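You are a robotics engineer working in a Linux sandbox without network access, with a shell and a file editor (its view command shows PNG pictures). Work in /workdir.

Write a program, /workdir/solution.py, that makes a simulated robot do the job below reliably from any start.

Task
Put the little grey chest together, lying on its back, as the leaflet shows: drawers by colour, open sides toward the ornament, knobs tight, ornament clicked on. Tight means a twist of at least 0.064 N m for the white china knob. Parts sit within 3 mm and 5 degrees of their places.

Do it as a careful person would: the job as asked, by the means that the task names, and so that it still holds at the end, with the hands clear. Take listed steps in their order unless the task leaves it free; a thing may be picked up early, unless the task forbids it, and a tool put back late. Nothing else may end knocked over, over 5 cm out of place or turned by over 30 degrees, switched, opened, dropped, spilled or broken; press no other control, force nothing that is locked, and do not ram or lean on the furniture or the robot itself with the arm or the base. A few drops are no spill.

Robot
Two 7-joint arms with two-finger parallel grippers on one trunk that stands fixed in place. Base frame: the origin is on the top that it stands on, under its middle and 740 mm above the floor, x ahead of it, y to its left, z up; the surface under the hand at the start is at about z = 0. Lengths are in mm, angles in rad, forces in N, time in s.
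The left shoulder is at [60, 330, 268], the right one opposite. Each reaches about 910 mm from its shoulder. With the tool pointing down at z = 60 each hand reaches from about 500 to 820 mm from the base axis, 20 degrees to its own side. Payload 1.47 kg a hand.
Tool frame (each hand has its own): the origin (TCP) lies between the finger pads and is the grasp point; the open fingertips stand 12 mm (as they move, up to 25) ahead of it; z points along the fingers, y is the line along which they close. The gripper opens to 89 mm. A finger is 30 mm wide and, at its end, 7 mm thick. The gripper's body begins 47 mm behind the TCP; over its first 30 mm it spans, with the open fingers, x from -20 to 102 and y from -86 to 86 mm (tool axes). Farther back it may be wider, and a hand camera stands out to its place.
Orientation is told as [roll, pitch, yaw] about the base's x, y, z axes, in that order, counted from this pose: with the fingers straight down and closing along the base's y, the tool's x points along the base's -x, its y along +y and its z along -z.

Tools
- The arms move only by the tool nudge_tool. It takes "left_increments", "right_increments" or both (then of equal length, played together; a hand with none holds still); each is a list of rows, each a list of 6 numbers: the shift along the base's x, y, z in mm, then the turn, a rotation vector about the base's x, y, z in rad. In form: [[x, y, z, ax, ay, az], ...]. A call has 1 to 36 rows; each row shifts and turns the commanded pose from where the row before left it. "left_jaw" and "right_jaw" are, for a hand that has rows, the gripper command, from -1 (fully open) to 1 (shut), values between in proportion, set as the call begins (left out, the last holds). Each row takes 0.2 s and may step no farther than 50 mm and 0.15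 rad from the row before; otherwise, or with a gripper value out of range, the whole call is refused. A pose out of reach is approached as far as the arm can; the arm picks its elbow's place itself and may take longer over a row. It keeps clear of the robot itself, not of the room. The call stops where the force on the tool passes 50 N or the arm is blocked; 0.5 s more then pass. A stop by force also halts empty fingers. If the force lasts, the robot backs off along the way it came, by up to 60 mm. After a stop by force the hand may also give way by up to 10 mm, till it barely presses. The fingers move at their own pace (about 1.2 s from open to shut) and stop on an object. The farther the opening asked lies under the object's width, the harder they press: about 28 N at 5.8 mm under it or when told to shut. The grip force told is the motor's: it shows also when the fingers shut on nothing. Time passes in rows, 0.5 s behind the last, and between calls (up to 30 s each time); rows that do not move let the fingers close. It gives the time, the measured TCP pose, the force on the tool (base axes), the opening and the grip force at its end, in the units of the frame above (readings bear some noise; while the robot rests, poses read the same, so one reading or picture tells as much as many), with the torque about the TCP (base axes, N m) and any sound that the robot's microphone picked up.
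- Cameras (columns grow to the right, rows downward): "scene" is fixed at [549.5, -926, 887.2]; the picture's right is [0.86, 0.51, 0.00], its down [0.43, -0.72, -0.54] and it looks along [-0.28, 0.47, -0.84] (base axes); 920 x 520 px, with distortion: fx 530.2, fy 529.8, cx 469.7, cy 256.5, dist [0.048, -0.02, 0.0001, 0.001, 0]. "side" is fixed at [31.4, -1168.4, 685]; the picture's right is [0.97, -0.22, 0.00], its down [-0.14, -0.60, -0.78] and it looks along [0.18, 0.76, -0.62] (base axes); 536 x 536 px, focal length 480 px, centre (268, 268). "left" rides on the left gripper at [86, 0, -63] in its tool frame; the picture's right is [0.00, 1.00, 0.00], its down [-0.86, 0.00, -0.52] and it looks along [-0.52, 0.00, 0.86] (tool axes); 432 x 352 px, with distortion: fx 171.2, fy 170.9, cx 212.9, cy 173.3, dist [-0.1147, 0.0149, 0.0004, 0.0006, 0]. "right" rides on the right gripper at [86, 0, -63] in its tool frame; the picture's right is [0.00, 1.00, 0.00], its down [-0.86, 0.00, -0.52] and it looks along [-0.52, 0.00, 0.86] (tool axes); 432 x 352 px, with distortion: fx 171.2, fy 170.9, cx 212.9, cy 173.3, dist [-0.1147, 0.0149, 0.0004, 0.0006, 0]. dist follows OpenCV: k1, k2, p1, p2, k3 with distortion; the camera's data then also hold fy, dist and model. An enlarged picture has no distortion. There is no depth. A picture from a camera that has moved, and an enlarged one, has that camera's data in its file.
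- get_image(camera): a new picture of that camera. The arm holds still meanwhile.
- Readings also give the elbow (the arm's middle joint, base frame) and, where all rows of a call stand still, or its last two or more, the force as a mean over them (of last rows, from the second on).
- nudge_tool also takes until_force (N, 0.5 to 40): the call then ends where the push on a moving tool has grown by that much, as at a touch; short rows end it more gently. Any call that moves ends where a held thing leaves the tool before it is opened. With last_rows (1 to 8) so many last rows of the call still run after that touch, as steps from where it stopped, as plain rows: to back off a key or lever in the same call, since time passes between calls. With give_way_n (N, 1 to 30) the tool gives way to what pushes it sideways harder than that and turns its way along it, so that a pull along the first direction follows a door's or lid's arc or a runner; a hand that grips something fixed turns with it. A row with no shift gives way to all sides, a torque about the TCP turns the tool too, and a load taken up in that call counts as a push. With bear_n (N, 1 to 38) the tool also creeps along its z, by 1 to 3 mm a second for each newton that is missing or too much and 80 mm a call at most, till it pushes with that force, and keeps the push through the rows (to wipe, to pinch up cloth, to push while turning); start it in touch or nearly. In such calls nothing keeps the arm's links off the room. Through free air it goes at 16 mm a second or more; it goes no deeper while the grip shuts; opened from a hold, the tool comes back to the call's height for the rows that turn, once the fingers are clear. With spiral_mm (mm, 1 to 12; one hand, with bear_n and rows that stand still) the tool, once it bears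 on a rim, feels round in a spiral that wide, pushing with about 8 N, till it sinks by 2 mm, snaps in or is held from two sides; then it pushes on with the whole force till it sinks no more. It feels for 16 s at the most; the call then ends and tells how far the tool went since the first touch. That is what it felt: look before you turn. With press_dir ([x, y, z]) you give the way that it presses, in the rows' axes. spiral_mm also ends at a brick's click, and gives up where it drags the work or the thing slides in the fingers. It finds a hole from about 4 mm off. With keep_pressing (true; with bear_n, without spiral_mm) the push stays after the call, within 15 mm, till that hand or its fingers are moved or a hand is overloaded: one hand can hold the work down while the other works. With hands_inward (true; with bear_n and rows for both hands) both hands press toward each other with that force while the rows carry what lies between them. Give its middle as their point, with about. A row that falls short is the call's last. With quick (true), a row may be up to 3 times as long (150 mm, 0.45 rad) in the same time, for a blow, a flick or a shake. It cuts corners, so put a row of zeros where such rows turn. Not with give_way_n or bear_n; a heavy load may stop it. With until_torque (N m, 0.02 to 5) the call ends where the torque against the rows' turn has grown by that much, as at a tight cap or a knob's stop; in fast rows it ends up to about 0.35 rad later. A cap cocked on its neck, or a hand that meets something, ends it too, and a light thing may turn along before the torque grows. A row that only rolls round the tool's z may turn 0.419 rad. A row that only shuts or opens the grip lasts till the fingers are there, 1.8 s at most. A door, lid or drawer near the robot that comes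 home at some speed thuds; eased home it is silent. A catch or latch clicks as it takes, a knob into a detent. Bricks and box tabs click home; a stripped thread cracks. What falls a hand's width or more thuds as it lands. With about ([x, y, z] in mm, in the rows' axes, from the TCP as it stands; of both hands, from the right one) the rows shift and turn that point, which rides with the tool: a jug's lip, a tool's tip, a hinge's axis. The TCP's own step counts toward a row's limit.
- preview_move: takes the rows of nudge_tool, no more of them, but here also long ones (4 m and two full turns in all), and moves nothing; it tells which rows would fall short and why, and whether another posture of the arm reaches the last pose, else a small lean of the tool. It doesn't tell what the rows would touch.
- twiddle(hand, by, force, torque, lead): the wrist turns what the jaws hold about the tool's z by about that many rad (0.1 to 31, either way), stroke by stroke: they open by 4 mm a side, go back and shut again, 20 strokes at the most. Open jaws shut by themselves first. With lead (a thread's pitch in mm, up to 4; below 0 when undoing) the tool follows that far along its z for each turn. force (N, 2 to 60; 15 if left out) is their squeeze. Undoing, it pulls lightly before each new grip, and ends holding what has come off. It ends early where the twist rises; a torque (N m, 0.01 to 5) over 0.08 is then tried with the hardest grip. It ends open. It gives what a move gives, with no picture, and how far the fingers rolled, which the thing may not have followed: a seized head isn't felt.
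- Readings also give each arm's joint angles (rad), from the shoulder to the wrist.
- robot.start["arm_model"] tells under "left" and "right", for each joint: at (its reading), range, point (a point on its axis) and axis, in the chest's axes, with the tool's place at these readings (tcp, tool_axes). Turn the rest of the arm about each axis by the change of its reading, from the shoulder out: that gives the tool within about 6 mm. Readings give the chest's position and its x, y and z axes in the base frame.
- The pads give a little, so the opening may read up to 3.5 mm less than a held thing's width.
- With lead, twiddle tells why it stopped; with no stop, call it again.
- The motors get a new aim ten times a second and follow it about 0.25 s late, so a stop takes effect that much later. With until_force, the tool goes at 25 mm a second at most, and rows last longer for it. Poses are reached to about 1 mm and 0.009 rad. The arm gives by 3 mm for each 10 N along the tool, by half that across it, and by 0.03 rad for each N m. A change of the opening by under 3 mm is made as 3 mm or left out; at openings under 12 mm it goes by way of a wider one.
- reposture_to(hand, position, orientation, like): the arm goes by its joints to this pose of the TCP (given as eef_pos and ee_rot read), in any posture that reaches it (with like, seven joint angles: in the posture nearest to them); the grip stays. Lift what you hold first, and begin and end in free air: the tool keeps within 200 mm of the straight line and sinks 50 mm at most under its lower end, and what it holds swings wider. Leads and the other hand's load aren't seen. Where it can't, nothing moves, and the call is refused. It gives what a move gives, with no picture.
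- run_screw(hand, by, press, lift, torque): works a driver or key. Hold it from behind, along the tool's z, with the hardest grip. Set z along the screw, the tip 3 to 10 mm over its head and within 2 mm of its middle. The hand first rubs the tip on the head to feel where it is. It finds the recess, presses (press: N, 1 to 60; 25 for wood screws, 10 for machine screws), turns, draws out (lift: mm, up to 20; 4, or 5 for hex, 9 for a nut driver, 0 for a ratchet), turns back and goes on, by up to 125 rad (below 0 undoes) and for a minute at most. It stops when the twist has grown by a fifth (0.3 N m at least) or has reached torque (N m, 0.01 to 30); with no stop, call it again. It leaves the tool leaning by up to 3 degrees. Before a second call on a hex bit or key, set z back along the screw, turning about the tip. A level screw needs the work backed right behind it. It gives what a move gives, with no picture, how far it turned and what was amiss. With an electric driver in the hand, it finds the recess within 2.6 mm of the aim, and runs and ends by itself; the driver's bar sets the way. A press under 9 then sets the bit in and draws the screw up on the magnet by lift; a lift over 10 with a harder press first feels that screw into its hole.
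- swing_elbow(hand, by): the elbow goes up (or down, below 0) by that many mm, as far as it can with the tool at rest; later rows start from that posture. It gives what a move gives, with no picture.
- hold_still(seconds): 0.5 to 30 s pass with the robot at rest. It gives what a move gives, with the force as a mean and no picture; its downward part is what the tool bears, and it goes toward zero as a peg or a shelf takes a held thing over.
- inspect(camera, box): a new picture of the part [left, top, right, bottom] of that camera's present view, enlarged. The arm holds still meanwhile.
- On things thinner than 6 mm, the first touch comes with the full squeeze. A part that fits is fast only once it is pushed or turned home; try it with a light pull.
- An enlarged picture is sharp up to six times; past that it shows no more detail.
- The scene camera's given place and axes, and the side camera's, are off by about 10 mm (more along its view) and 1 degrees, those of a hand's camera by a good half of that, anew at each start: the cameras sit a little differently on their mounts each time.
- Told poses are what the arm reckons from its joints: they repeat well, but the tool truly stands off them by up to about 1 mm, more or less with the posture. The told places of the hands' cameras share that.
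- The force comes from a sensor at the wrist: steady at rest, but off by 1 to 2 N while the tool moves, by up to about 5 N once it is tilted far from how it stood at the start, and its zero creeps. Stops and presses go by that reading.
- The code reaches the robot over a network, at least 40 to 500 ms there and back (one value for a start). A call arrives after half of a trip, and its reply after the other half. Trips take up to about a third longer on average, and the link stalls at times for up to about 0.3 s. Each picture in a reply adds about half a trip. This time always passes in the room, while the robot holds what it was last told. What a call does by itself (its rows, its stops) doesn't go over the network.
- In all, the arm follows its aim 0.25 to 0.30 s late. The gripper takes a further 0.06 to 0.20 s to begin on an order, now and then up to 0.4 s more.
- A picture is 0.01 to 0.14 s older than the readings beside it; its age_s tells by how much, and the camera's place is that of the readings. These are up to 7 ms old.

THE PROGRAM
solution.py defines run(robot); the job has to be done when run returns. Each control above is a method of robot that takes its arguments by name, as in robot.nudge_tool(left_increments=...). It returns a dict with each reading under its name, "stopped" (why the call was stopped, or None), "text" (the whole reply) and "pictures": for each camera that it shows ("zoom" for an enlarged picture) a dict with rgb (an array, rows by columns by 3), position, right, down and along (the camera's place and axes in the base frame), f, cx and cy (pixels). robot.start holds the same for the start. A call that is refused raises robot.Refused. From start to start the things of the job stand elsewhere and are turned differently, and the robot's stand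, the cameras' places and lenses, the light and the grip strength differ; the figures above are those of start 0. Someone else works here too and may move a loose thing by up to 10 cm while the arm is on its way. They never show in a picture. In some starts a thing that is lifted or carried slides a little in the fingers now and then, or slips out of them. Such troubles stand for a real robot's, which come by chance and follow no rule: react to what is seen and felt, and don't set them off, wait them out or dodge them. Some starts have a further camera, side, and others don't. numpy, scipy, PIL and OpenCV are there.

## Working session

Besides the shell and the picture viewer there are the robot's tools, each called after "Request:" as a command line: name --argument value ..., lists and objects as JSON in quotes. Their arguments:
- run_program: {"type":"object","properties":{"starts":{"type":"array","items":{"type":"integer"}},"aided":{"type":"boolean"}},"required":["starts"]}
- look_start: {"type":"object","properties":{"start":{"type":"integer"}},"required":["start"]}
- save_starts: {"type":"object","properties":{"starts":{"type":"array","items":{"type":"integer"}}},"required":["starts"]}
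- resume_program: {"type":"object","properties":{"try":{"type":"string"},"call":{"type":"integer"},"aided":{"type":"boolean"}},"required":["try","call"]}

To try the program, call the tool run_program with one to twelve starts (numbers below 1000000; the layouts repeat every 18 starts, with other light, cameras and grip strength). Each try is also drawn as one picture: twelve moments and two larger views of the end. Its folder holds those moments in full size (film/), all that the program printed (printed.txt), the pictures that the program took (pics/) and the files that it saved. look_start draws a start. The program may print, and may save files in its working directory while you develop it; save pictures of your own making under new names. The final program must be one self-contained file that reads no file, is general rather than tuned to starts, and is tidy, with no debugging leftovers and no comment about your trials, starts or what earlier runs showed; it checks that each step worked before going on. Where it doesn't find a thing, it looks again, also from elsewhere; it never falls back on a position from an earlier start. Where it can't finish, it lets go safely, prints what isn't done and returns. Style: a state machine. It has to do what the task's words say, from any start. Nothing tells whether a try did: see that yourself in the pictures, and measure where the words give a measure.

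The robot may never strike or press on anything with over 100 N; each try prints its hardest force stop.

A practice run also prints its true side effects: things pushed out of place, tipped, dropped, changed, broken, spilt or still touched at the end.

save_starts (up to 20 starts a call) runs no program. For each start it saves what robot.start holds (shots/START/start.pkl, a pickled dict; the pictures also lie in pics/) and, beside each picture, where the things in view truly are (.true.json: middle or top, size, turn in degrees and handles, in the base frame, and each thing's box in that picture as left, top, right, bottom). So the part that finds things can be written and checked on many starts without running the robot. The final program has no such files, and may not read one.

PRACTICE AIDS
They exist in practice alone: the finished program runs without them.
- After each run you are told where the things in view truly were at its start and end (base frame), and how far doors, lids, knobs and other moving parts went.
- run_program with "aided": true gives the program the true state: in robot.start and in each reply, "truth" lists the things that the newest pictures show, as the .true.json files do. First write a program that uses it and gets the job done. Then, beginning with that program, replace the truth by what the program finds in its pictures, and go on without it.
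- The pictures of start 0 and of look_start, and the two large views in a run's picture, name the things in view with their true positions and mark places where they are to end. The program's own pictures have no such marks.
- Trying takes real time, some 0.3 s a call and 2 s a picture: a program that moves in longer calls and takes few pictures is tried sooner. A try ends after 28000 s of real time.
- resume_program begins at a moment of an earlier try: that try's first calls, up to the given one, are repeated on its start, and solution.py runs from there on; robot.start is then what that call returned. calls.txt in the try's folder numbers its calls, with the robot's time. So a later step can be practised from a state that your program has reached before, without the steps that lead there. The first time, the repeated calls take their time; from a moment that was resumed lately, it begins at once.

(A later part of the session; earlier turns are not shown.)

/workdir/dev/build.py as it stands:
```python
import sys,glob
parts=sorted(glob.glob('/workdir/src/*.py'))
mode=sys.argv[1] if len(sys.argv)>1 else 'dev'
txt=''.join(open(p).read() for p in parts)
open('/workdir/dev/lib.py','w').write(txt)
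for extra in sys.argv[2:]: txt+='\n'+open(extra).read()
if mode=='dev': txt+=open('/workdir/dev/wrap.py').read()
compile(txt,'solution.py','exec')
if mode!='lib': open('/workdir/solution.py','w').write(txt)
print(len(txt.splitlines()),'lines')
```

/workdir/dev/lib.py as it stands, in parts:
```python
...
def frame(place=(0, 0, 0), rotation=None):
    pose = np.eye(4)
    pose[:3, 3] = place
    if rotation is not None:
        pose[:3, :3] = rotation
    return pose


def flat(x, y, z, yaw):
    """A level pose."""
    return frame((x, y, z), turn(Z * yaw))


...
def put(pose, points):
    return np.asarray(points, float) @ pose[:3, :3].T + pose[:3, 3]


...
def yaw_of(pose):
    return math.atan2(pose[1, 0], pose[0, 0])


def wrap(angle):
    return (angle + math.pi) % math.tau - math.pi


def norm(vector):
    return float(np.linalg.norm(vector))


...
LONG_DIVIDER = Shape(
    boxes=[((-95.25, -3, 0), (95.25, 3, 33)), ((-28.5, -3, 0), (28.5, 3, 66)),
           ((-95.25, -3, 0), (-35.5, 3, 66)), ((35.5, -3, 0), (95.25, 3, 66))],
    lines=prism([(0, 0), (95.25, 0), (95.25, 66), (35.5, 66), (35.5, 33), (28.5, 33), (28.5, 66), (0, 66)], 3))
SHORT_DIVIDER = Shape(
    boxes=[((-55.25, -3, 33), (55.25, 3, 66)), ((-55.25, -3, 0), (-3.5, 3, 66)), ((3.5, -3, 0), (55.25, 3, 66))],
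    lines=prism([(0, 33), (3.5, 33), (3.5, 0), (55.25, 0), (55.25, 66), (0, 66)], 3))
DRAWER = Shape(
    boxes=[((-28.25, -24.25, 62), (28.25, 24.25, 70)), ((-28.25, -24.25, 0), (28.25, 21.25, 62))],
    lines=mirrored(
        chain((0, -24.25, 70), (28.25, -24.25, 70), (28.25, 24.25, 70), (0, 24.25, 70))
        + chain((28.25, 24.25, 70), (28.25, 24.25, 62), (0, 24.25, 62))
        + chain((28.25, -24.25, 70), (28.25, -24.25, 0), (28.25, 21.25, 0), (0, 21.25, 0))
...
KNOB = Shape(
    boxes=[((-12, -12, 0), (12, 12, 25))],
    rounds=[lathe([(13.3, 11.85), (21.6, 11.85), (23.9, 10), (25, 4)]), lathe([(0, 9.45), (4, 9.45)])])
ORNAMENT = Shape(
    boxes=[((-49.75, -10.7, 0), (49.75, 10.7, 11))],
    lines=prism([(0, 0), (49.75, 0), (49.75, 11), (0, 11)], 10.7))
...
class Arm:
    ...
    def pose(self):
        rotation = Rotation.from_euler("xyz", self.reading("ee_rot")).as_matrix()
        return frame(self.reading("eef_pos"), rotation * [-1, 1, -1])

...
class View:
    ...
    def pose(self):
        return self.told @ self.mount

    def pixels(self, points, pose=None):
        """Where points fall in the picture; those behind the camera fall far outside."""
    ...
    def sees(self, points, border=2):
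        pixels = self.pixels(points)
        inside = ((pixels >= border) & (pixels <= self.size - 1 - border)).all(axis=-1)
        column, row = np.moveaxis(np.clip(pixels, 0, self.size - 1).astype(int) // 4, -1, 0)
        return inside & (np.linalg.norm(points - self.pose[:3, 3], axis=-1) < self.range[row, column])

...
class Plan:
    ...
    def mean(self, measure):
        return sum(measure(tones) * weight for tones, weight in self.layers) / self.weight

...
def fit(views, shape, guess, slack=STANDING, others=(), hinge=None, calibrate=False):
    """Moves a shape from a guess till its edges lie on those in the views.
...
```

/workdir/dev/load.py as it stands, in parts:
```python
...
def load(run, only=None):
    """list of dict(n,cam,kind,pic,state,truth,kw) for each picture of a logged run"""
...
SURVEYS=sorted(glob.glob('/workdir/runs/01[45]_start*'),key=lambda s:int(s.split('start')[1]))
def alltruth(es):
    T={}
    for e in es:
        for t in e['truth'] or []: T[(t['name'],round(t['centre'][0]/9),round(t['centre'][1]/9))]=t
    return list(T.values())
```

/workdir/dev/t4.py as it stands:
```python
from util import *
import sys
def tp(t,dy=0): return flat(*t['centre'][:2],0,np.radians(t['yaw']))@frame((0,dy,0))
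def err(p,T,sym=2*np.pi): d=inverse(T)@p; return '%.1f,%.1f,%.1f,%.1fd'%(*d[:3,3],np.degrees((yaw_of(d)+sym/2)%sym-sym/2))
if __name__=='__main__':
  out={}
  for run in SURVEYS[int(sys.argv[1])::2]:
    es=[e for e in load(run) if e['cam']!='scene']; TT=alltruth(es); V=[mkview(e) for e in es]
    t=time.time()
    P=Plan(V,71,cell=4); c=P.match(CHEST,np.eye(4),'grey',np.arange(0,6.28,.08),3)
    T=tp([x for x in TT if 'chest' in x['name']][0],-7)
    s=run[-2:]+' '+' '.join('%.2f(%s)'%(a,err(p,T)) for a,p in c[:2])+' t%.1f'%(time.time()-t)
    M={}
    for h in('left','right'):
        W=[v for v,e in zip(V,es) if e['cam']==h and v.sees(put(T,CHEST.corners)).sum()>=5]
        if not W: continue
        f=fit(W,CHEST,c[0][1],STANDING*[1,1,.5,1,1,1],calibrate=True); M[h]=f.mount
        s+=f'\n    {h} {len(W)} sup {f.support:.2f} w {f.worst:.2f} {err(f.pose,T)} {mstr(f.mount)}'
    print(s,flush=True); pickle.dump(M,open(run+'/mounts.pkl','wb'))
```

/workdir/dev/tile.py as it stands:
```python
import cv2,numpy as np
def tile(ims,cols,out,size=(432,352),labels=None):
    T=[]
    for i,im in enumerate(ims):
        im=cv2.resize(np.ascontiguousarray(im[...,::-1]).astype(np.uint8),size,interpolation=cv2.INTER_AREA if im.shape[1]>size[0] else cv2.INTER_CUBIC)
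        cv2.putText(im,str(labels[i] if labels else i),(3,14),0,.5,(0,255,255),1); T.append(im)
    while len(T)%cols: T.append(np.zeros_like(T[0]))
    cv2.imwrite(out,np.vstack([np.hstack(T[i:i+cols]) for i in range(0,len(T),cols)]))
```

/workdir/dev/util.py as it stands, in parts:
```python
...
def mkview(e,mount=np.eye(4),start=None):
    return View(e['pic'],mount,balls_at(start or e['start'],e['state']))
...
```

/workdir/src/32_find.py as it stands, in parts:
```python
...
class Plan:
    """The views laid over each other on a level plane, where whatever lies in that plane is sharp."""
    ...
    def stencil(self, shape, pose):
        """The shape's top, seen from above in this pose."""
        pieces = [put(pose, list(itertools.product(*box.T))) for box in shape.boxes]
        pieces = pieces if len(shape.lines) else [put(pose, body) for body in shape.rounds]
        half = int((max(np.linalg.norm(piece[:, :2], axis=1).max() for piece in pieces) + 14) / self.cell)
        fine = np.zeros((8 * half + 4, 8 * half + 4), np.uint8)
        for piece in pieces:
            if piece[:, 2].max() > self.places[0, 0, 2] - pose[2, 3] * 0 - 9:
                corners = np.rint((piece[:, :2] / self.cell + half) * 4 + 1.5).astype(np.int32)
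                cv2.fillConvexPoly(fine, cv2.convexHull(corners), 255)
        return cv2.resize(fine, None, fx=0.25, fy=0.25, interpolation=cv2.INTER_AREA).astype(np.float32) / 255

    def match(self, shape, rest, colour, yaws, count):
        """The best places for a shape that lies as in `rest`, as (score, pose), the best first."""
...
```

View /workdir/v/a.png

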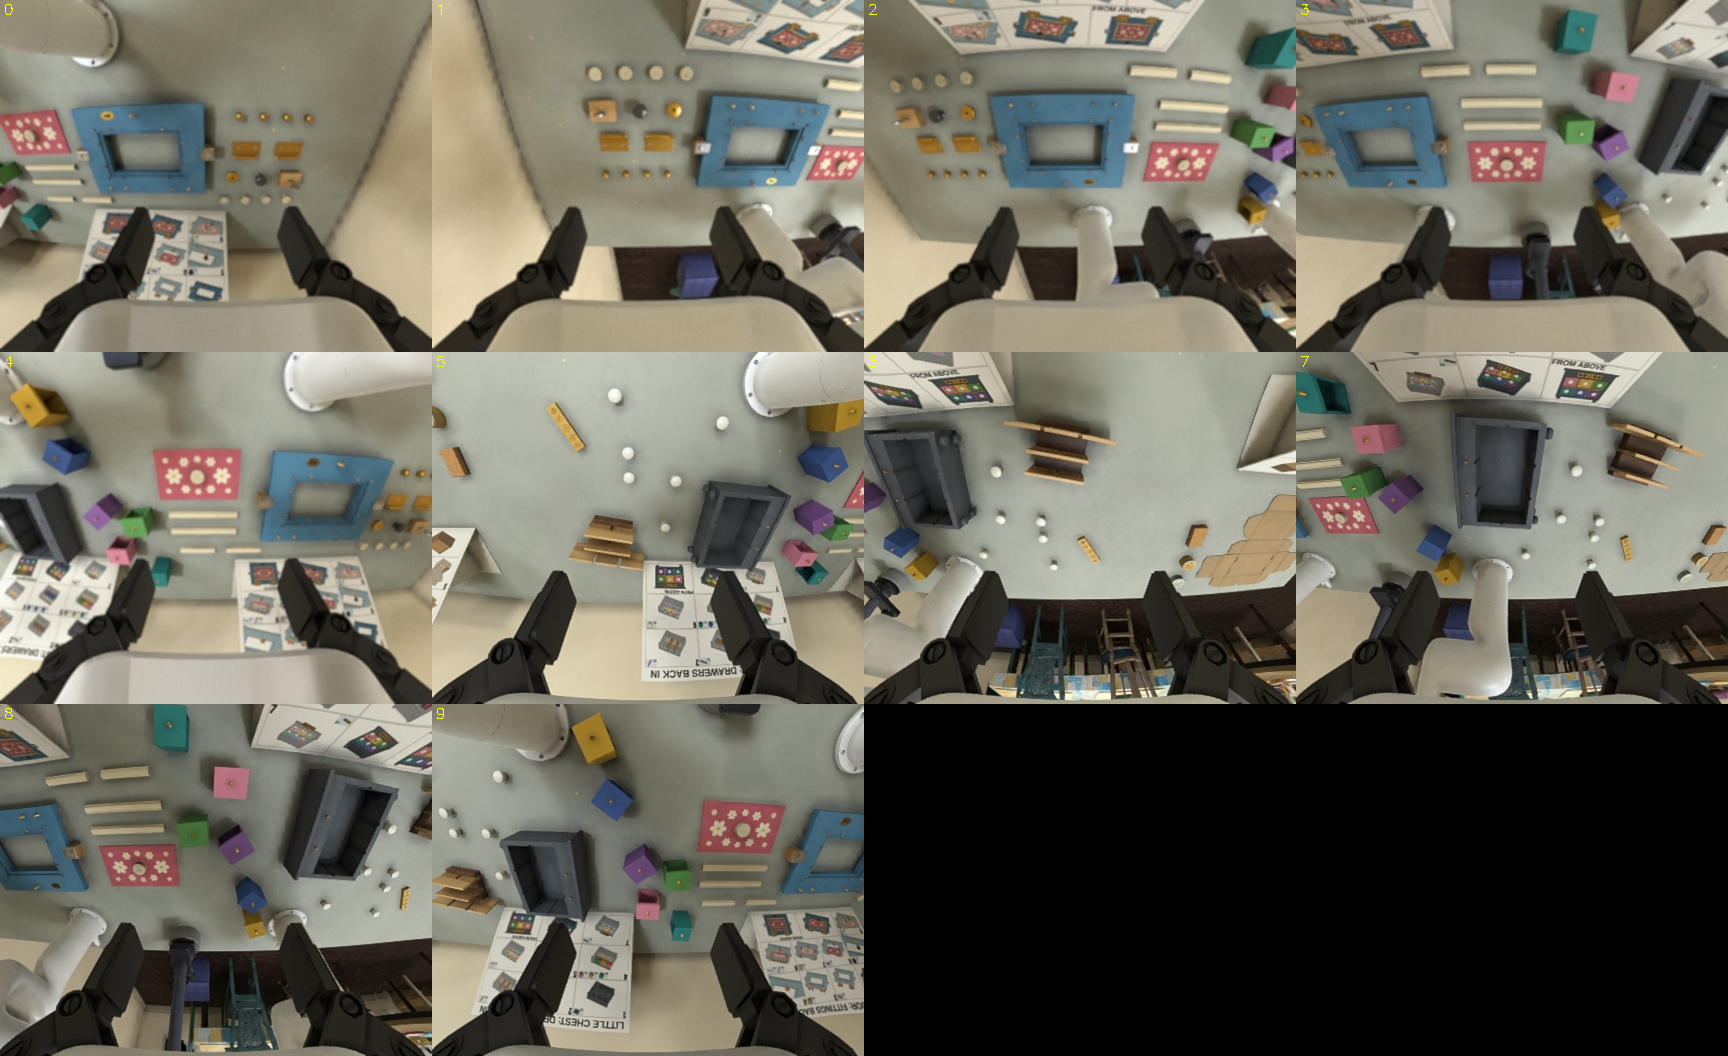

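```bash
cd /workdir/dev; sed -i 's/ - pose\[2, 3\] \* 0 - 9/ - 9/' ../src/32_find.py; python build.py lib; cat > t5.py <<'E'
from util import *
from t4 import tp,err
import sys
def near(TT,word,p):
    c=[t for t in TT if word in t['name']]
    t=min(c,key=lambda t:np.hypot(*(np.array(t['centre'][:2])-p[:2,3])))
    return t,np.hypot(*(np.array(t['centre'][:2])-p[:2,3]))
def views(run):
    es=[e for e in load(run) if e['cam']!='scene']; M=pickle.load(open(run+'/mounts.pkl','rb'))
    return es,[mkview(e,M[e['cam']]) for e in es],alltruth(es)
def best(V,p,n=3):
    c=p[:3,3]+[0,0,20]
    W=[v for v in V if v.sees(c[None],15)[0]]
    return sorted(W,key=lambda v:norm(v.pose[:3,3]-c))[:n]
if __name__=='__main__':
  for run in SURVEYS[int(sys.argv[1])::2]:
    es,V,TT=views(run); t=time.time(); s=run[-2:]
    P=Plan(V,70)
    for col in ['pink','yellow','green','teal','blue','purple']:
        c=P.match(DRAWER,np.eye(4),col,np.arange(0,3.14,.13),2)
        if not c: s+=f' {col} NONE'; continue
        tt,d=near(TT,col,c[0][1])
        fs=[fit(best(V,c[0][1]),DRAWER,c[0][1]@flat(0,0,0,k*np.pi/2)) for k in range(4)]; fs.sort(key=lambda f:-f.evidence)
        e=wrap(yaw_of(fs[0].pose)-np.radians(tt['yaw']))
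        s+=f' {col[:2]} {c[0][0]:.2f}/{c[1][0] if len(c)>1 else 0:.2f} s{fs[0].support:.2f}/{fs[1].support:.2f}'+(f' BAD{d:.0f}' if d>6 else '')+(f' YAW{e:.2f}' if abs(e)>.1 else '')
    P=Plan(V,22); c=P.match(KNOB,np.eye(4),'white',[0],9); s+='\n   kn'
    for a,p in c:
        tt,d=near(TT,'knob',p); f=fit(best(V,p),KNOB,p); s+=f' {a:.2f}({f.support:.2f})'+('x' if d>6 else '')
    P=Plan(V,74)
    for sh,w in((LONG_DIVIDER,'long'),(SHORT_DIVIDER,'short')):
        c=P.match(sh,frame((0,0,8)),'wood',np.arange(0,3.14,.04),4); s+='\n   '+w
        for a,p in c:
            tt,d=near(TT,w,p); f=fit(best(V,p),sh,p); d2=near(TT,w,f.pose)[1]; s+=f' {a:.2f}({f.support:.2f} {d:.0f}>{d2:.0f})'
    P=Plan(V,11); c=P.match(ORNAMENT,np.eye(4),'gold',np.arange(0,3.14,.08),3); s+='  orn'
    for a,p in c: f=fit(best(V,p),ORNAMENT,p); s+=f' {a:.2f}({f.support:.2f} {p[0,3]:.0f},{p[1,3]:.0f})'
    print(s,'t%.0f'%(time.time()-t),flush=True)
E
export OMP_NUM_THREADS=1 OPENBLAS_NUM_THREADS=1; (python t5.py 0 > /tmp/a0 & python t5.py 1 > /tmp/a1; wait); cat /tmp/a0 /tmp/a1
```

```text
643 lines
18 pi 0.84/0.20 s0.91/0.76 ye 0.79/0.40 s0.68/0.63 gr 0.74/0.11 s0.86/0.68 te 0.78/0.13 s0.89/0.72 bl 0.76/0.12 s0.82/0.63 pu 0.75/0.12 s0.91/0.79
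   kn 0.86(0.53) 0.85(0.65) 0.84(0.62) 0.83(0.75) 0.82(0.69) 0.77(0.67)x 0.76(0.67) 0.74(0.67)x 0.71(0.68)x
   long 0.63(0.91 1>2) 0.48(0.65 64>64) 0.39(0.64 48>49) 0.38(0.58 66>60)
   short 0.67(0.88 55>55) 0.65(0.92 2>2) 0.65(0.86 4>1) 0.58(0.78 47>44)  orn 0.81(0.95 150,-738) 0.40(0.62 312,756) 0.39(0.62 312,786) t26
20 pi 0.80/0.22 s0.85/0.77 ye 0.77/0.20 s0.91/0.76 gr 0.73/0.23 s0.95/0.79 te 0.71/0.00 s0.90/0.73 bl 0.74/0.12 s0.88/0.75 pu 0.78/0.17 s0.95/0.80
   kn 0.89(0.72) 0.85(0.57) 0.84(0.64) 0.84(0.60) 0.81(0.74) 0.78(0.77) 0.51(0.73)x 0.40(0.58)x 0.39(0.55)x
   long 0.51(0.72 3>2) 0.38(0.60 64>66) 0.37(0.60 43>47) 0.36(0.53 51>55)
   short 0.62(0.80 7>1) 0.61(0.87 6>1) 0.53(0.73 58>56) 0.52(0.81 57>58)  orn 0.84(0.94 302,-208) 0.35(0.58 410,-812) 0.31(0.77 470,-24) t24
22 pi 0.81/0.22 s0.81/0.74 ye 0.78/0.37 s0.85/0.74 gr 0.76/0.10 s0.88/0.79 te 0.77/0.00 s0.92/0.73 bl 0.78/0.12 s0.98/0.82 pu 0.74/0.16 s0.89/0.73
   kn 0.87(0.56) 0.85(0.67) 0.84(0.80) 0.82(0.81) 0.80(0.78) 0.72(0.56) 0.69(0.62)x 0.68(0.67)x 0.65(0.64)x
   long 0.63(0.92 1>0) 0.42(0.63 66>64) 0.39(0.71 62>64) 0.39(0.55 50>57)
   short 0.65(0.88 56>56) 0.64(0.91 3>0) 0.63(0.85 6>0) 0.56(0.86 50>45)  orn 0.81(0.99 204,-668) 0.39(0.48 238,830) 0.35(0.64 360,-548) t25
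24 pi 0.74/0.21 s0.94/0.80 ye 0.70/0.35 s0.92/0.80 gr 0.65/0.13 s0.68/0.59 te 0.71/0.00 s0.69/0.65 bl 0.67/0.13 s0.61/0.60 pu 0.68/0.11 s0.92/0.70
   kn 0.86(0.64) 0.85(0.68) 0.84(0.63) 0.83(0.72) 0.80(0.76) 0.80(0.73) 0.53(0.61)x 0.51(0.61)x 0.48(0.65)x
   long 0.68(0.89 1>1) 0.48(0.66 65>67) 0.46(0.67 65>66) 0.38(0.54 84>89)
   short 0.70(0.85 48>44) 0.68(0.89 55>57) 0.66(0.86 4>1) 0.66(0.86 40>39)  orn 0.73(0.80 46,-704) 0.33(0.50 312,760) 0.31(0.68 334,654) t25
26 pi 0.82/0.24 s0.83/0.66 ye 0.78/0.38 s0.81/0.62 gr 0.77/0.00 s0.90/0.76 te 0.72/0.00 s0.87/0.76 bl 0.77/0.13 s0.93/0.74 pu 0.75/0.11 s0.88/0.71
   kn 0.85(0.67) 0.84(0.63) 0.82(0.60) 0.82(0.64) 0.77(0.76) 0.76(0.48) 0.71(0.63)x 0.71(0.67)x 0.69(0.56)x
   long 0.46(0.74 4>1) 0.37(0.46 81>76) 0.34(0.59 76>84) 0.32(0.56 43>44)
   short 0.58(0.82 6>2) 0.52(0.91 6>1) 0.45(0.66 59>56) 0.43(0.73 61>57)  orn 0.83(1.00 394,-628) 0.39(0.51 236,830) 0.34(0.37 310,746) t27
28 pi 0.81/0.25 s0.92/0.80 ye 0.82/0.17 s0.87/0.76 gr 0.74/0.12 s0.93/0.71 te 0.73/0.00 s0.90/0.62 bl 0.75/0.15 s0.87/0.67 pu 0.75/0.13 s0.90/0.76
   kn 0.88(0.71) 0.88(0.56) 0.88(0.66) 0.86(0.63) 0.83(0.60) 0.76(0.80) 0.70(0.70)x 0.41(0.34)x 0.40(0.53)x
   long 0.52(0.77 1>1) 0.39(0.47 44>49) 0.39(0.65 68>64) 0.39(0.43 795>799)
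   short 0.62(0.80 5>2) 0.61(0.80 4>2) 0.55(0.92 58>54) 0.50(0.46 794>800)  orn 0.81(0.97 350,-436) 0.33(0.50 334,-196) 0.33(0.54 374,-196) t26
30 pi 0.75/0.24 s0.91/0.79 ye 0.74/0.17 s0.87/0.69 gr 0.69/0.11 s0.90/0.76 te 0.76/0.10 s0.93/0.79 bl 0.74/0.30 s0.84/0.72 pu 0.69/0.18 s0.91/0.77
   kn 0.70(0.58)x 0.65(0.70) 0.60(0.51) 0.59(0.49) 0.55(0.51) 0.53(0.52) 0.48(0.45)x 0.46(0.55) 0.45(0.53)x
   long 0.50(0.68 9>8) 0.39(0.38 704>703) 0.36(0.34 686>680) 0.34(0.51 58>70)
   short 0.55(0.74 8>9) 0.54(0.82 9>8) 0.53(0.72 56>53) 0.50(0.43 515>517)  orn 0.50(0.84 106,-168) 0.35(0.50 426,-136) 0.34(0.66 382,-156) t27
32 pi 0.83/0.22 s0.86/0.75 ye 0.77/0.19 s0.92/0.76 gr 0.75/0.31 s0.88/0.74 te 0.76/0.00 s0.98/0.82 bl 0.67/0.30 s0.89/0.71 pu 0.74/0.15 s0.91/0.74
   kn 0.88(0.67) 0.88(0.79) 0.86(0.80) 0.83(0.78) 0.83(0.70) 0.76(0.73) 0.55(0.48)x 0.42(0.54)x 0.36(0.54)x
   long 0.54(0.86 4>2) 0.39(0.54 65>66) 0.38(0.68 64>65) 0.36(0.59 45>51)
   short 0.60(0.85 6>2) 0.60(0.90 7>1) 0.58(0.81 59>59) 0.52(0.83 58>58)  orn 0.71(0.95 96,-148) 0.35(0.63 334,-20) 0.34(0.61 412,-814) t25
34 pi 0.82/0.20 s0.94/0.77 ye 0.69/0.39 s0.88/0.70 gr 0.76/0.00 s0.89/0.80 te 0.75/0.11 s0.89/0.78 bl 0.80/0.14 s0.88/0.85 pu 0.75/0.10 s0.92/0.76
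   kn 0.87(0.65) 0.86(0.70) 0.86(0.71) 0.82(0.70) 0.81(0.79) 0.75(0.68)x 0.74(0.68)x 0.72(0.57) 0.70(0.71)x
   long 0.59(0.88 1>1) 0.42(0.57 65>68) 0.39(0.53 51>58) 0.37(0.62 64>60)
   short 0.63(0.82 2>0) 0.62(0.86 5>0) 0.60(0.83 50>56) 0.55(0.86 52>57)  orn 0.83(0.98 218,-704) 0.37(0.58 236,832) 0.37(0.43 312,772) t25
19 pi 0.82/0.22 s0.90/0.74 ye 0.78/0.20 s0.87/0.72 gr 0.71/0.23 s0.86/0.70 te 0.75/0.00 s0.88/0.67 bl 0.79/0.11 s0.89/0.80 pu 0.76/0.19 s0.89/0.79
   kn 0.87(0.70) 0.86(0.52) 0.86(0.66) 0.84(0.55) 0.82(0.64) 0.82(0.62) 0.57(0.62)x 0.43(0.45)x 0.38(0.35)x
   long 0.53(0.74 3>3) 0.38(0.46 63>64) 0.34(0.58 65>65) 0.34(0.51 50>56)
   short 0.60(0.87 6>1) 0.59(0.76 4>2) 0.57(0.72 57>55) 0.50(0.41 573>573)  orn 0.78(0.90 106,-54) 0.35(0.57 414,-808) 0.30(0.70 408,-16) t26
21 pi 0.79/0.22 s0.92/0.75 ye 0.77/0.15 s0.91/0.74 gr 0.75/0.16 s0.86/0.85 te 0.77/0.10 s0.91/0.85 bl 0.77/0.13 s0.85/0.68 pu 0.77/0.12 s0.87/0.74
   kn 0.89(0.74) 0.87(0.76) 0.84(0.57) 0.83(0.76) 0.82(0.62) 0.82(0.69) 0.56(0.51)x 0.41(0.47)x 0.37(0.29)x
   long 0.53(0.90 3>2) 0.38(0.51 41>44) 0.38(0.46 39>48) 0.37(0.42 54>59)
   short 0.63(0.74 5>2) 0.59(0.83 5>2) 0.56(0.89 57>55) 0.53(0.89 52>47)  orn 0.80(0.94 160,-236) 0.35(0.58 412,-808) 0.32(0.64 376,-66) t23
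23 pi 0.77/0.24 s0.83/0.72 ye 0.73/0.21 s0.83/0.76 gr 0.71/0.11 s0.89/0.67 te 0.77/0.11 s0.86/0.80 bl 0.73/0.14 s0.88/0.64 pu 0.77/0.00 s0.89/0.71
   kn 0.91(0.69) 0.87(0.72) 0.87(0.56) 0.84(0.67) 0.84(0.61) 0.83(0.67) 0.71(0.64)x 0.50(0.41)x 0.44(0.43)x
   long 0.60(0.79 3>7) 0.44(0.56 64>60) 0.38(0.58 68>68) 0.37(0.60 44>46)
   short 0.63(0.86 6>3) 0.63(0.80 4>2) 0.60(0.74 55>54) 0.56(0.82 52>58)  orn 0.82(0.96 276,-270) 0.31(0.59 378,-194) 0.30(0.62 468,-220) t24
25 pi 0.78/0.23 s0.93/0.79 ye 0.67/0.21 s0.87/0.76 gr 0.72/0.12 s0.89/0.91 te 0.75/0.18 s0.95/0.72 bl 0.75/0.13 s0.98/0.79 pu 0.74/0.13 s0.93/0.77
   kn 0.83(0.65) 0.78(0.67) 0.78(0.77) 0.77(0.55) 0.76(0.70) 0.71(0.65) 0.70(0.67)x 0.49(0.49)x 0.38(0.52)x
   long 0.58(0.77 1>1) 0.41(0.51 63>63) 0.38(0.38 703>692) 0.37(0.62 66>65)
   short 0.62(0.87 3>2) 0.61(0.83 4>2) 0.57(0.72 48>49) 0.57(0.72 48>46)  orn 0.81(0.99 304,-284) 0.33(0.76 456,-162) 0.32(0.56 410,-918) t25
27 pi 0.82/0.30 s0.84/0.76 ye 0.80/0.17 s0.96/0.75 gr 0.69/0.00 s0.93/0.78 te 0.74/0.00 s0.92/0.75 bl 0.79/0.17 s0.94/0.76 pu 0.75/0.17 s0.91/0.80
   kn 0.89(0.71) 0.86(0.65) 0.85(0.63) 0.82(0.76) 0.82(0.72) 0.81(0.73) 0.66(0.70)x 0.42(0.51)x 0.40(0.43)x
   long 0.56(0.90 4>2) 0.39(0.63 67>67) 0.38(0.65 63>59) 0.37(0.47 45>49)
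   short 0.60(0.79 4>1) 0.57(0.80 6>1) 0.57(0.86 59>58) 0.53(0.86 55>56)  orn 0.81(0.94 214,-416) 0.33(0.53 338,-288) 0.32(0.59 378,-290) t27
29 pi 0.77/0.25 s0.78/0.69 ye 0.80/0.17 s0.84/0.85 gr 0.70/0.00 s0.88/0.68 te 0.76/0.10 s0.88/0.77 bl 0.77/0.14 s0.92/0.68 pu 0.73/0.13 s0.87/0.75
   kn 0.89(0.51) 0.88(0.61) 0.88(0.72) 0.88(0.69) 0.87(0.78) 0.78(0.60) 0.71(0.68)x 0.43(0.49)x 0.42(0.56)x
   long 0.57(0.88 3>2) 0.39(0.49 48>56) 0.37(0.58 67>67) 0.37(0.47 50>57)
   short 0.63(0.77 5>1) 0.60(0.81 6>1) 0.57(0.79 59>51) 0.55(0.83 60>56)  orn 0.80(0.97 158,-414) 0.36(0.64 336,-236) 0.34(0.65 378,-240) t26
31 pi 0.81/0.22 s0.92/0.82 ye 0.80/0.40 s0.93/0.69 gr 0.73/0.13 s0.91/0.73 te 0.78/0.00 s0.87/0.80 bl 0.81/0.13 s0.88/0.96 pu 0.76/0.10 s0.88/0.76
   kn 0.87(0.74) 0.86(0.80) 0.85(0.67) 0.83(0.74) 0.81(0.77) 0.80(0.79) 0.71(0.73)x 0.71(0.73)x 0.70(0.69)x
   long 0.57(0.86 3>1) 0.40(0.53 50>57) 0.38(0.59 63>66) 0.35(0.52 39>47)
   short 0.61(0.83 5>1) 0.60(0.87 8>1) 0.58(0.83 59>57) 0.53(0.77 59>58)  orn 0.81(0.98 246,-688) 0.38(0.65 338,-530) 0.36(0.51 234,830) t26
33 pi 0.80/0.21 s0.91/0.75 ye 0.82/0.16 s0.83/0.85 gr 0.73/0.00 s0.93/0.77 te 0.71/0.00 s0.93/0.67 bl 0.82/0.16 s0.86/0.71 pu 0.80/0.13 s0.93/0.71
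   kn 0.91(0.58) 0.89(0.62) 0.89(0.68) 0.88(0.58) 0.87(0.57) 0.87(0.66) 0.68(0.59)x 0.46(0.49)x 0.44(0.60)x
   long 0.56(0.88 2>1) 0.40(0.56 63>68) 0.39(0.43 41>44) 0.39(0.57 63>69)
   short 0.64(0.68 5>2) 0.59(0.75 6>0) 0.57(0.88 52>52) 0.56(0.80 51>56)  orn 0.78(0.89 264,-460) 0.32(0.65 334,-378) 0.31(0.53 374,-374) t25
35 pi 0.77/0.25 s0.83/0.70 ye 0.81/0.20 s0.87/0.83 gr 0.70/0.17 s0.91/0.74 te 0.78/0.00 s0.91/0.70 bl 0.75/0.12 s0.89/0.72 pu 0.72/0.10 s0.91/0.74
   kn 0.87(0.65) 0.87(0.60) 0.87(0.62) 0.87(0.74) 0.85(0.70) 0.77(0.81) 0.69(0.66)x 0.42(0.43)x 0.42(0.53)x
   long 0.55(0.81 3>2) 0.39(0.58 68>66) 0.37(0.58 53>54) 0.37(0.34 749>743)
   short 0.61(0.91 2>1) 0.61(0.78 6>1) 0.57(0.76 57>58) 0.54(0.86 57>56)  orn 0.72(0.87 70,-232) 0.33(0.62 368,-234) 0.31(0.62 412,-236) t25
```

```bash
cd /workdir/dev; cat > t6.py <<'E'
from t5 import *
ims=[];lab=[]
for run in SURVEYS[int(sys.argv[1])::2]:
    es,V,TT=views(run); s=run[-2:]
    P=Plan(V,22); c=P.match(KNOB,np.eye(4),'white',[0],9)
    tone=P.mean(lambda t:np.moveaxis(t,2,0))
    for a,p in c:
        if a<.5: continue
        tt,d=near(TT,'knob',p); i,j=((p[:2,3]-P.origin)/P.cell).astype(int); t=tone[:,j-2:j+3,i-2:i+3].mean((1,2))
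        W=best(V,p,4); f=fit(W,KNOB,p,np.array([5,5,6,.004,.004,.01]))
        s+=f' | {"x" if d>6 else ""}{t[0]-t[1]:.2f} {t[2]-t[1]:.2f} {t.mean():.2f} z{f.pose[2,3]:.0f}'
    print(s.replace('0.','.'),flush=True)
E
export OMP_NUM_THREADS=1 OPENBLAS_NUM_THREADS=1; (python t6.py 0 > /tmp/a0 & python t6.py 1 > /tmp/a1; wait); cat /tmp/a0 /tmp/a1
python - <<'E'
from util import *
L=pickle.load(open('../runs/006_start6/log.pkl','rb'))
ims=[e['pic']['rgb'] for e in L if e['tag']=='orn']+[e['pic']['rgb'] for e in L if e['tag']=='knob'][1::2]
print(len(ims)); tile(ims,4,'../v/a.png')
E
```

```text
18 | .03 -.00 .23 z-1 | .01 .03 .31 z-0 | .01 .03 .33 z-0 | .02 .02 .30 z-0 | .01 .03 .32 z-0 | x.06 -.10 .17 z0 | .00 .04 .34 z-1 | x.06 -.10 .11 z-6 | x.06 -.10 .09 z-3
20 | .02 .02 .33 z-0 | .01 .03 .34 z-2 | .01 .04 .33 z2 | .00 .04 .34 z-3 | .01 .04 .31 z-2 | .00 .05 .36 z2 | x.10 -.14 .02 z2
22 | .03 .01 .30 z-1 | .03 .00 .30 z-1 | .03 .01 .31 z-1 | .02 .03 .35 z-1 | .02 .03 .36 z-0 | .03 .01 .04 z-1 | x.07 -.11 .13 z2 | x.07 -.11 .15 z-2 | x.08 -.10 .22 z-0
24 | .02 .00 .30 z-1 | .04 -.00 .17 z-1 | .02 .00 .29 z-0 | .02 .01 .31 z-1 | .02 .01 .32 z-1 | .02 .01 .34 z-1 | x.06 -.09 .02 z-6 | x.06 -.09 .01 z-5
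26 | .01 .02 .28 z0 | .01 .02 .26 z1 | .00 .03 .29 z-0 | -.00 .04 .29 z1 | -.01 .04 .31 z0 | .02 .02 .14 z-1 | x.08 -.11 .12 z-1 | x.08 -.11 .12 z1 | x.08 -.10 .17 z-1
28 | .04 .00 .24 z-0 | .01 .04 .38 z-0 | .03 .02 .27 z-0 | .05 -.02 .19 z-1 | .04 -.00 .28 z-1 | .01 .03 .35 z0 | x.08 -.10 .20 z5
30 | x.08 -.10 .16 z-2 | .01 .02 .20 z-3 | -.00 .04 .27 z-3 | -.01 .06 .29 z-3 | .01 .03 .24 z-8 | .01 .01 .22 z-1
32 | .02 .02 .37 z-2 | .02 .02 .33 z-0 | .02 .02 .24 z-1 | -.00 .05 .37 z-1 | .02 .03 .21 z-2 | .02 .03 .29 z-1 | x.09 -.14 .05 z-6
34 | .02 .01 .32 z0 | .02 .01 .32 z-0 | .02 .01 .31 z1 | .01 .02 .35 z0 | .01 .03 .36 z1 | x.06 -.09 .18 z0 | x.06 -.09 .17 z1 | .04 -.01 .11 z-1 | x.06 -.09 .15 z0
19 | .01 .02 .33 z-0 | .00 .03 .33 z-1 | .01 .01 .32 z1 | -.00 .03 .25 z-1 | -.01 .04 .30 z-1 | .01 .03 .27 z-1 | x.09 -.13 .10 z2
21 | .03 .01 .35 z0 | .02 .01 .24 z-1 | .01 .02 .33 z-2 | .03 .01 .34 z-1 | .01 .02 .27 z-1 | .01 .02 .33 z0 | x.10 -.13 .08 z-3
23 | .03 -.02 .23 z-1 | .02 .01 .24 z-1 | .02 .02 .22 z-2 | -.00 .04 .32 z-0 | .03 .00 .21 z-1 | .06 -.05 .03 z-1 | x.07 -.09 .18 z5 | x.01 .04 .24 z4
25 | .01 .03 .28 z1 | .01 .03 .31 z0 | .01 .05 .22 z1 | .02 .02 .19 z1 | .00 .05 .28 z1 | .00 .06 .31 z1 | x.08 -.10 .16 z-4
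27 | .04 -.01 .12 z-2 | .03 -.00 .22 z-1 | .03 -.00 .18 z-1 | .02 -.01 .25 z-1 | .03 .00 .06 z-1 | -.01 .04 .33 z-1 | x.08 -.10 .08 z-1
29 | .02 .00 .24 z-2 | .01 .01 .30 z-1 | .02 .00 .29 z-1 | .04 -.02 .19 z-0 | .01 .01 .30 z-1 | .05 -.04 -.03 z-0 | x.07 -.09 .09 z-1
31 | .02 .01 .30 z-0 | .01 .02 .32 z-1 | .02 .01 .30 z-0 | .02 .02 .30 z-1 | .01 .04 .32 z-0 | .00 .04 .34 z-0 | x.07 -.11 .11 z2 | x.07 -.11 .11 z-7 | x.07 -.11 .09 z-6
33 | .06 -.04 .09 z-1 | .04 -.01 .30 z-1 | .05 -.02 .17 z-2 | .05 -.03 .16 z-1 | .04 -.01 .18 z-2 | .04 -.02 .24 z-1 | x.07 -.10 .21 z1
35 | .02 .02 .32 z-1 | .03 .02 .30 z-2 | .04 -.01 .19 z-2 | .04 -.00 .27 z-1 | .03 .01 .27 z-1 | .04 -.01 .18 z-1 | x.08 -.10 .15 z-1
7
```

View /workdir/v/a.png

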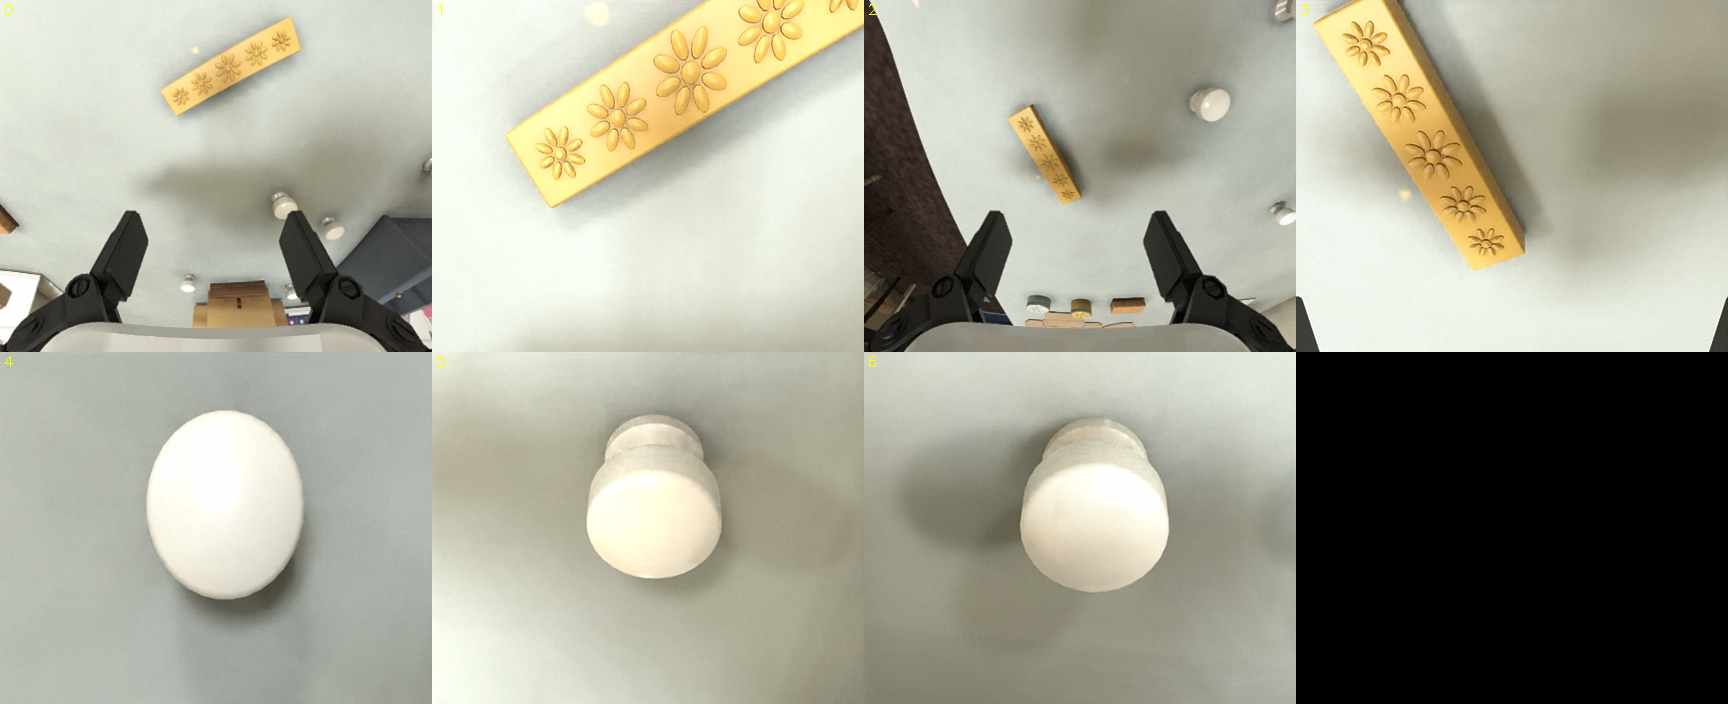

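```bash
cd /workdir/dev; cat > t7.py <<'E'
from t5 import *
rows=[]
for run in SURVEYS:
    es,V,TT=views(run)
    W=[v for v in V if v.pose[0,3]>400]
    P=Plan(W,0,np.array([[300.,-1000],[660,860]]),cell=2.0)
    im=np.clip(np.exp(np.moveaxis(P.mean(lambda t:np.moveaxis(t,2,0)),0,2))*150,0,255).astype(np.uint8).copy()
    for t in TT:
        T=flat(*t['centre'][:2],0,np.radians(t['yaw'])); a,b=np.array(t['size'][:2])/2
        q=(put(T,[(a,b,0),(a,-b,0),(-a,-b,0),(-a,b,0)])[:,:2]-P.origin)/2
        cv2.polylines(im,[q.astype(np.int32)],True,(255,0,0),1)
    for x in(450,500,550): cv2.line(im,((x-300)//2,0),((x-300)//2,930),(0,255,255),1) if x==500 else None
    im=np.ascontiguousarray(np.rot90(im)[:,::-1]); cv2.putText(im,run[-2:],(3,170),0,.6,(255,255,0),2); rows.append(im)
cv2.imwrite('../v/a.png',np.hstack([np.vstack(rows[:9]),np.vstack(rows[9:])])[...,::-1])
E
python t7.py
```

```text
(no output)
```

View /workdir/v/a.png

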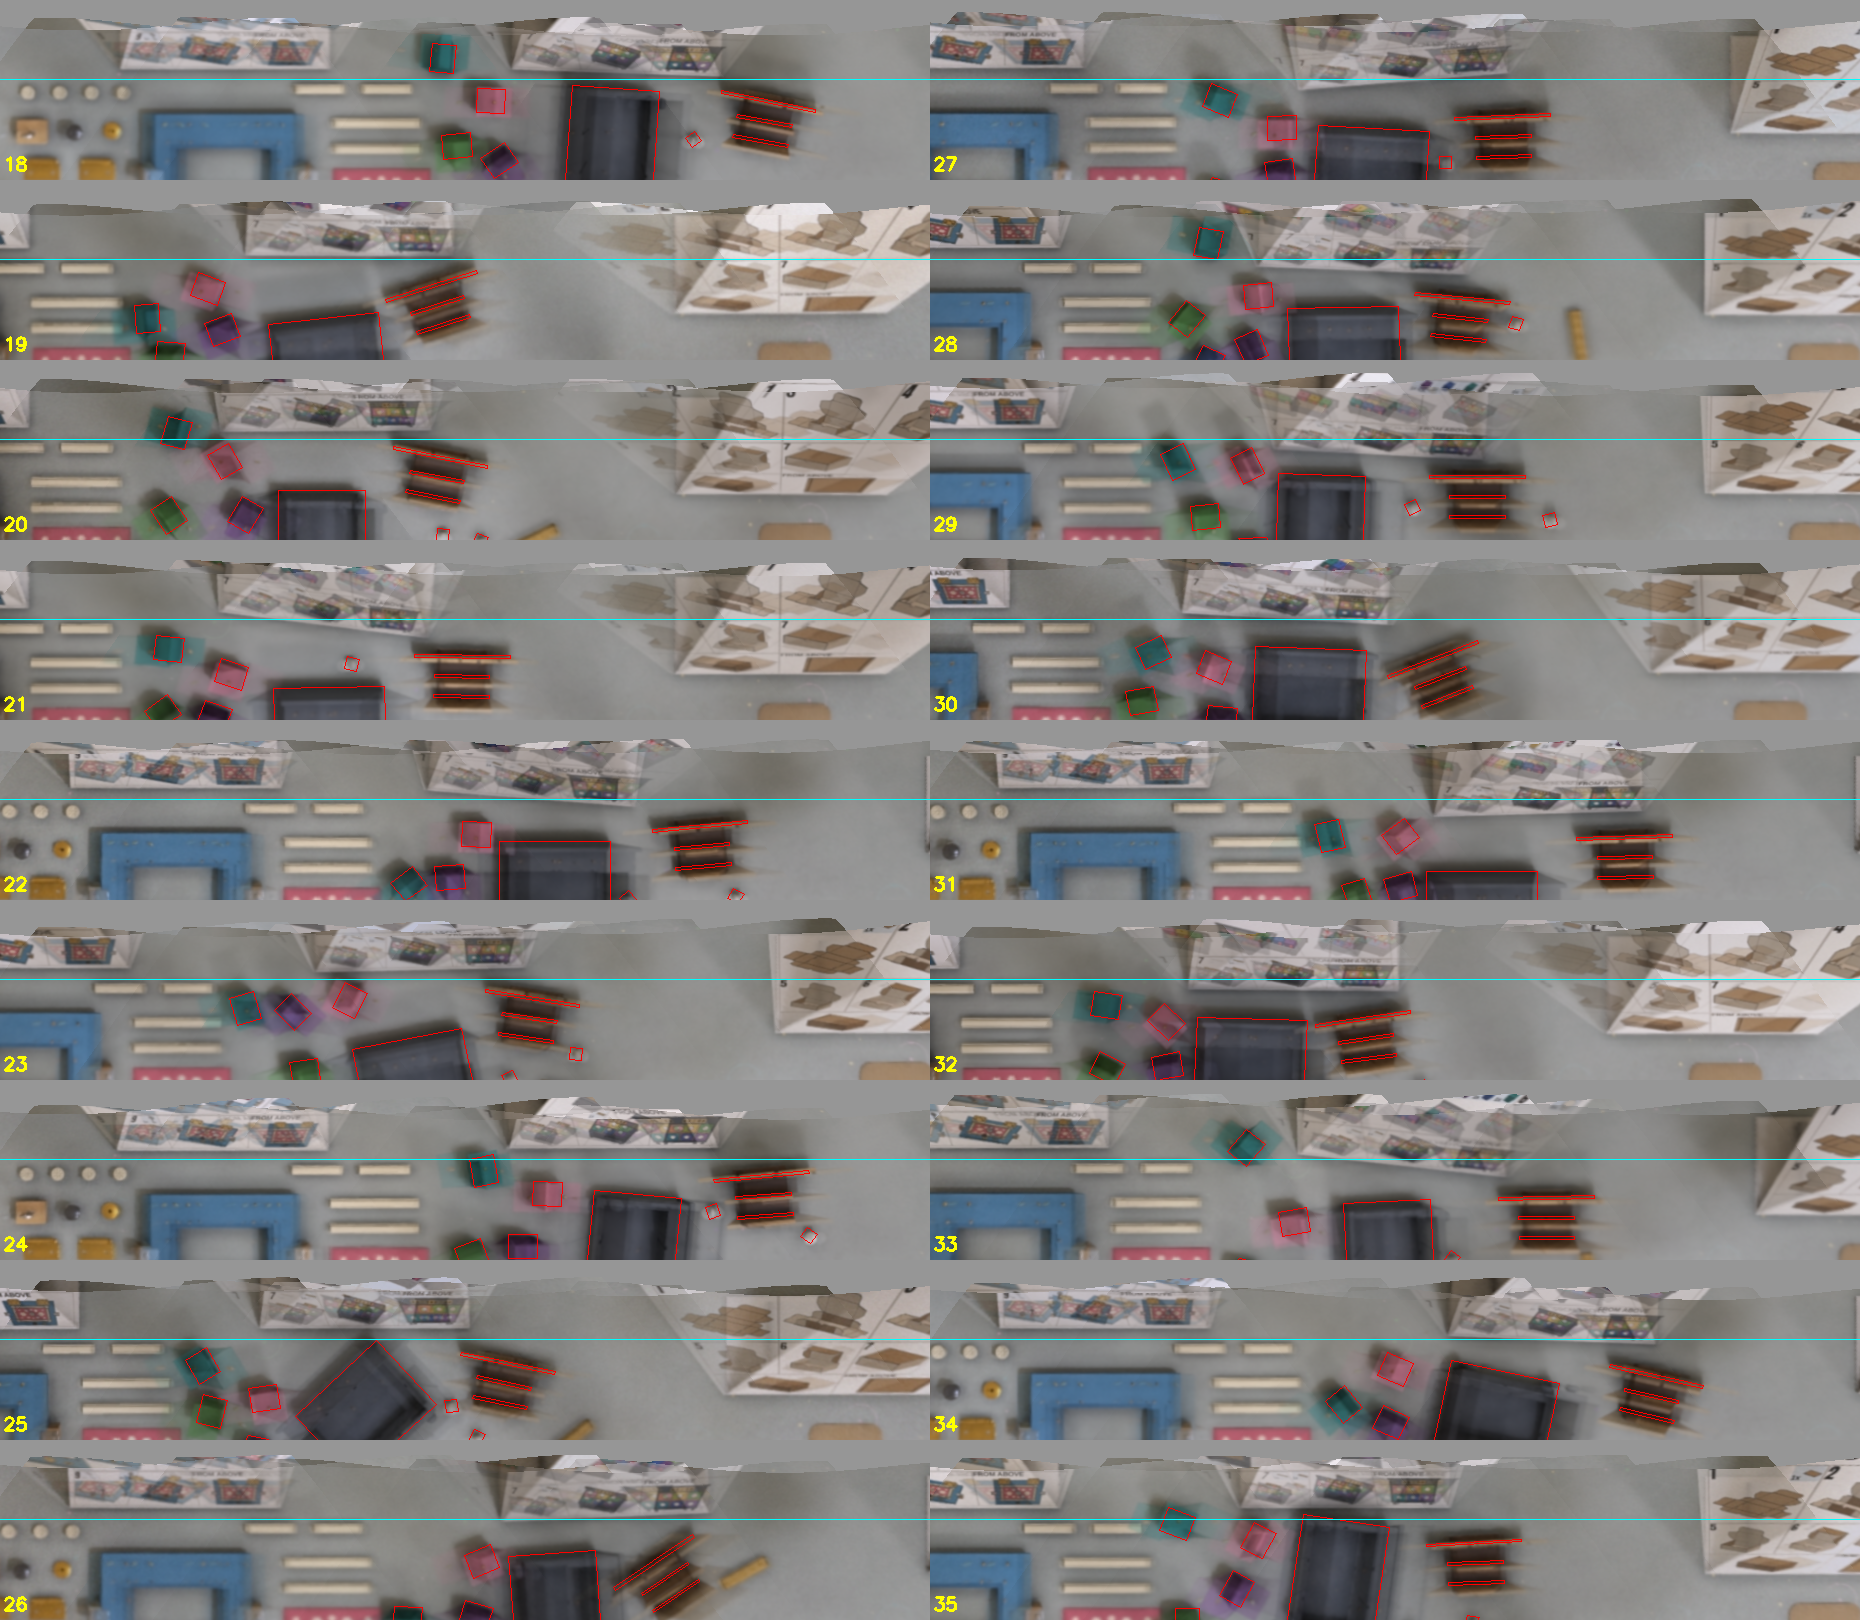

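```bash
cd /workdir/dev; cat > t8.py <<'E'
from t5 import *
ims=[];lab=[]
for run in [SURVEYS[i] for i in (1,4,7)]:
    es,V,TT=views(run)
    for k in (3,4,7,8,9,2):
        v=V[k]; c=v.pixels(np.array([[0,0,90.]]))[0]
        if k==2 : continue
        im=cv2.resize(es[k]['pic']['rgb'],None,fx=4,fy=4,interpolation=cv2.INTER_CUBIC); im=np.clip((im/255.)**.6*255,0,255).astype(np.uint8)
        for z in (0,100,200):
            q=(v.pixels(np.array([(-50,-50,z),(50,-50,z),(50,50,z),(-50,50,z)],float))+.5)*4
            cv2.polylines(im,[q.astype(np.int32)],True,(255,0,0) if z!=100 else (0,255,0),1)
        ims.append(cv2.getRectSubPix(im,(500,500),tuple((c+.5)*4))); lab.append(f'{run[-2:]} {k}')
tile(ims[:10],5,'../v/a.png',(380,380),lab)
E
python t8.py; python - <<'E'
import cv2,numpy as np
from tile import tile
import glob
ims=[];
for s in (0,1,2,3,4,5,7,8,9,13):
    for f in glob.glob(f'../shots/{s}/pics/000_scene.png'):
        im=cv2.imread(f)[...,::-1]; ims.append(np.clip((im/255.)**.7*255,0,255).astype(np.uint8))
tile(ims[:6],3,'../v/b.png',(640,362))
E
```

```text
(no output)
```

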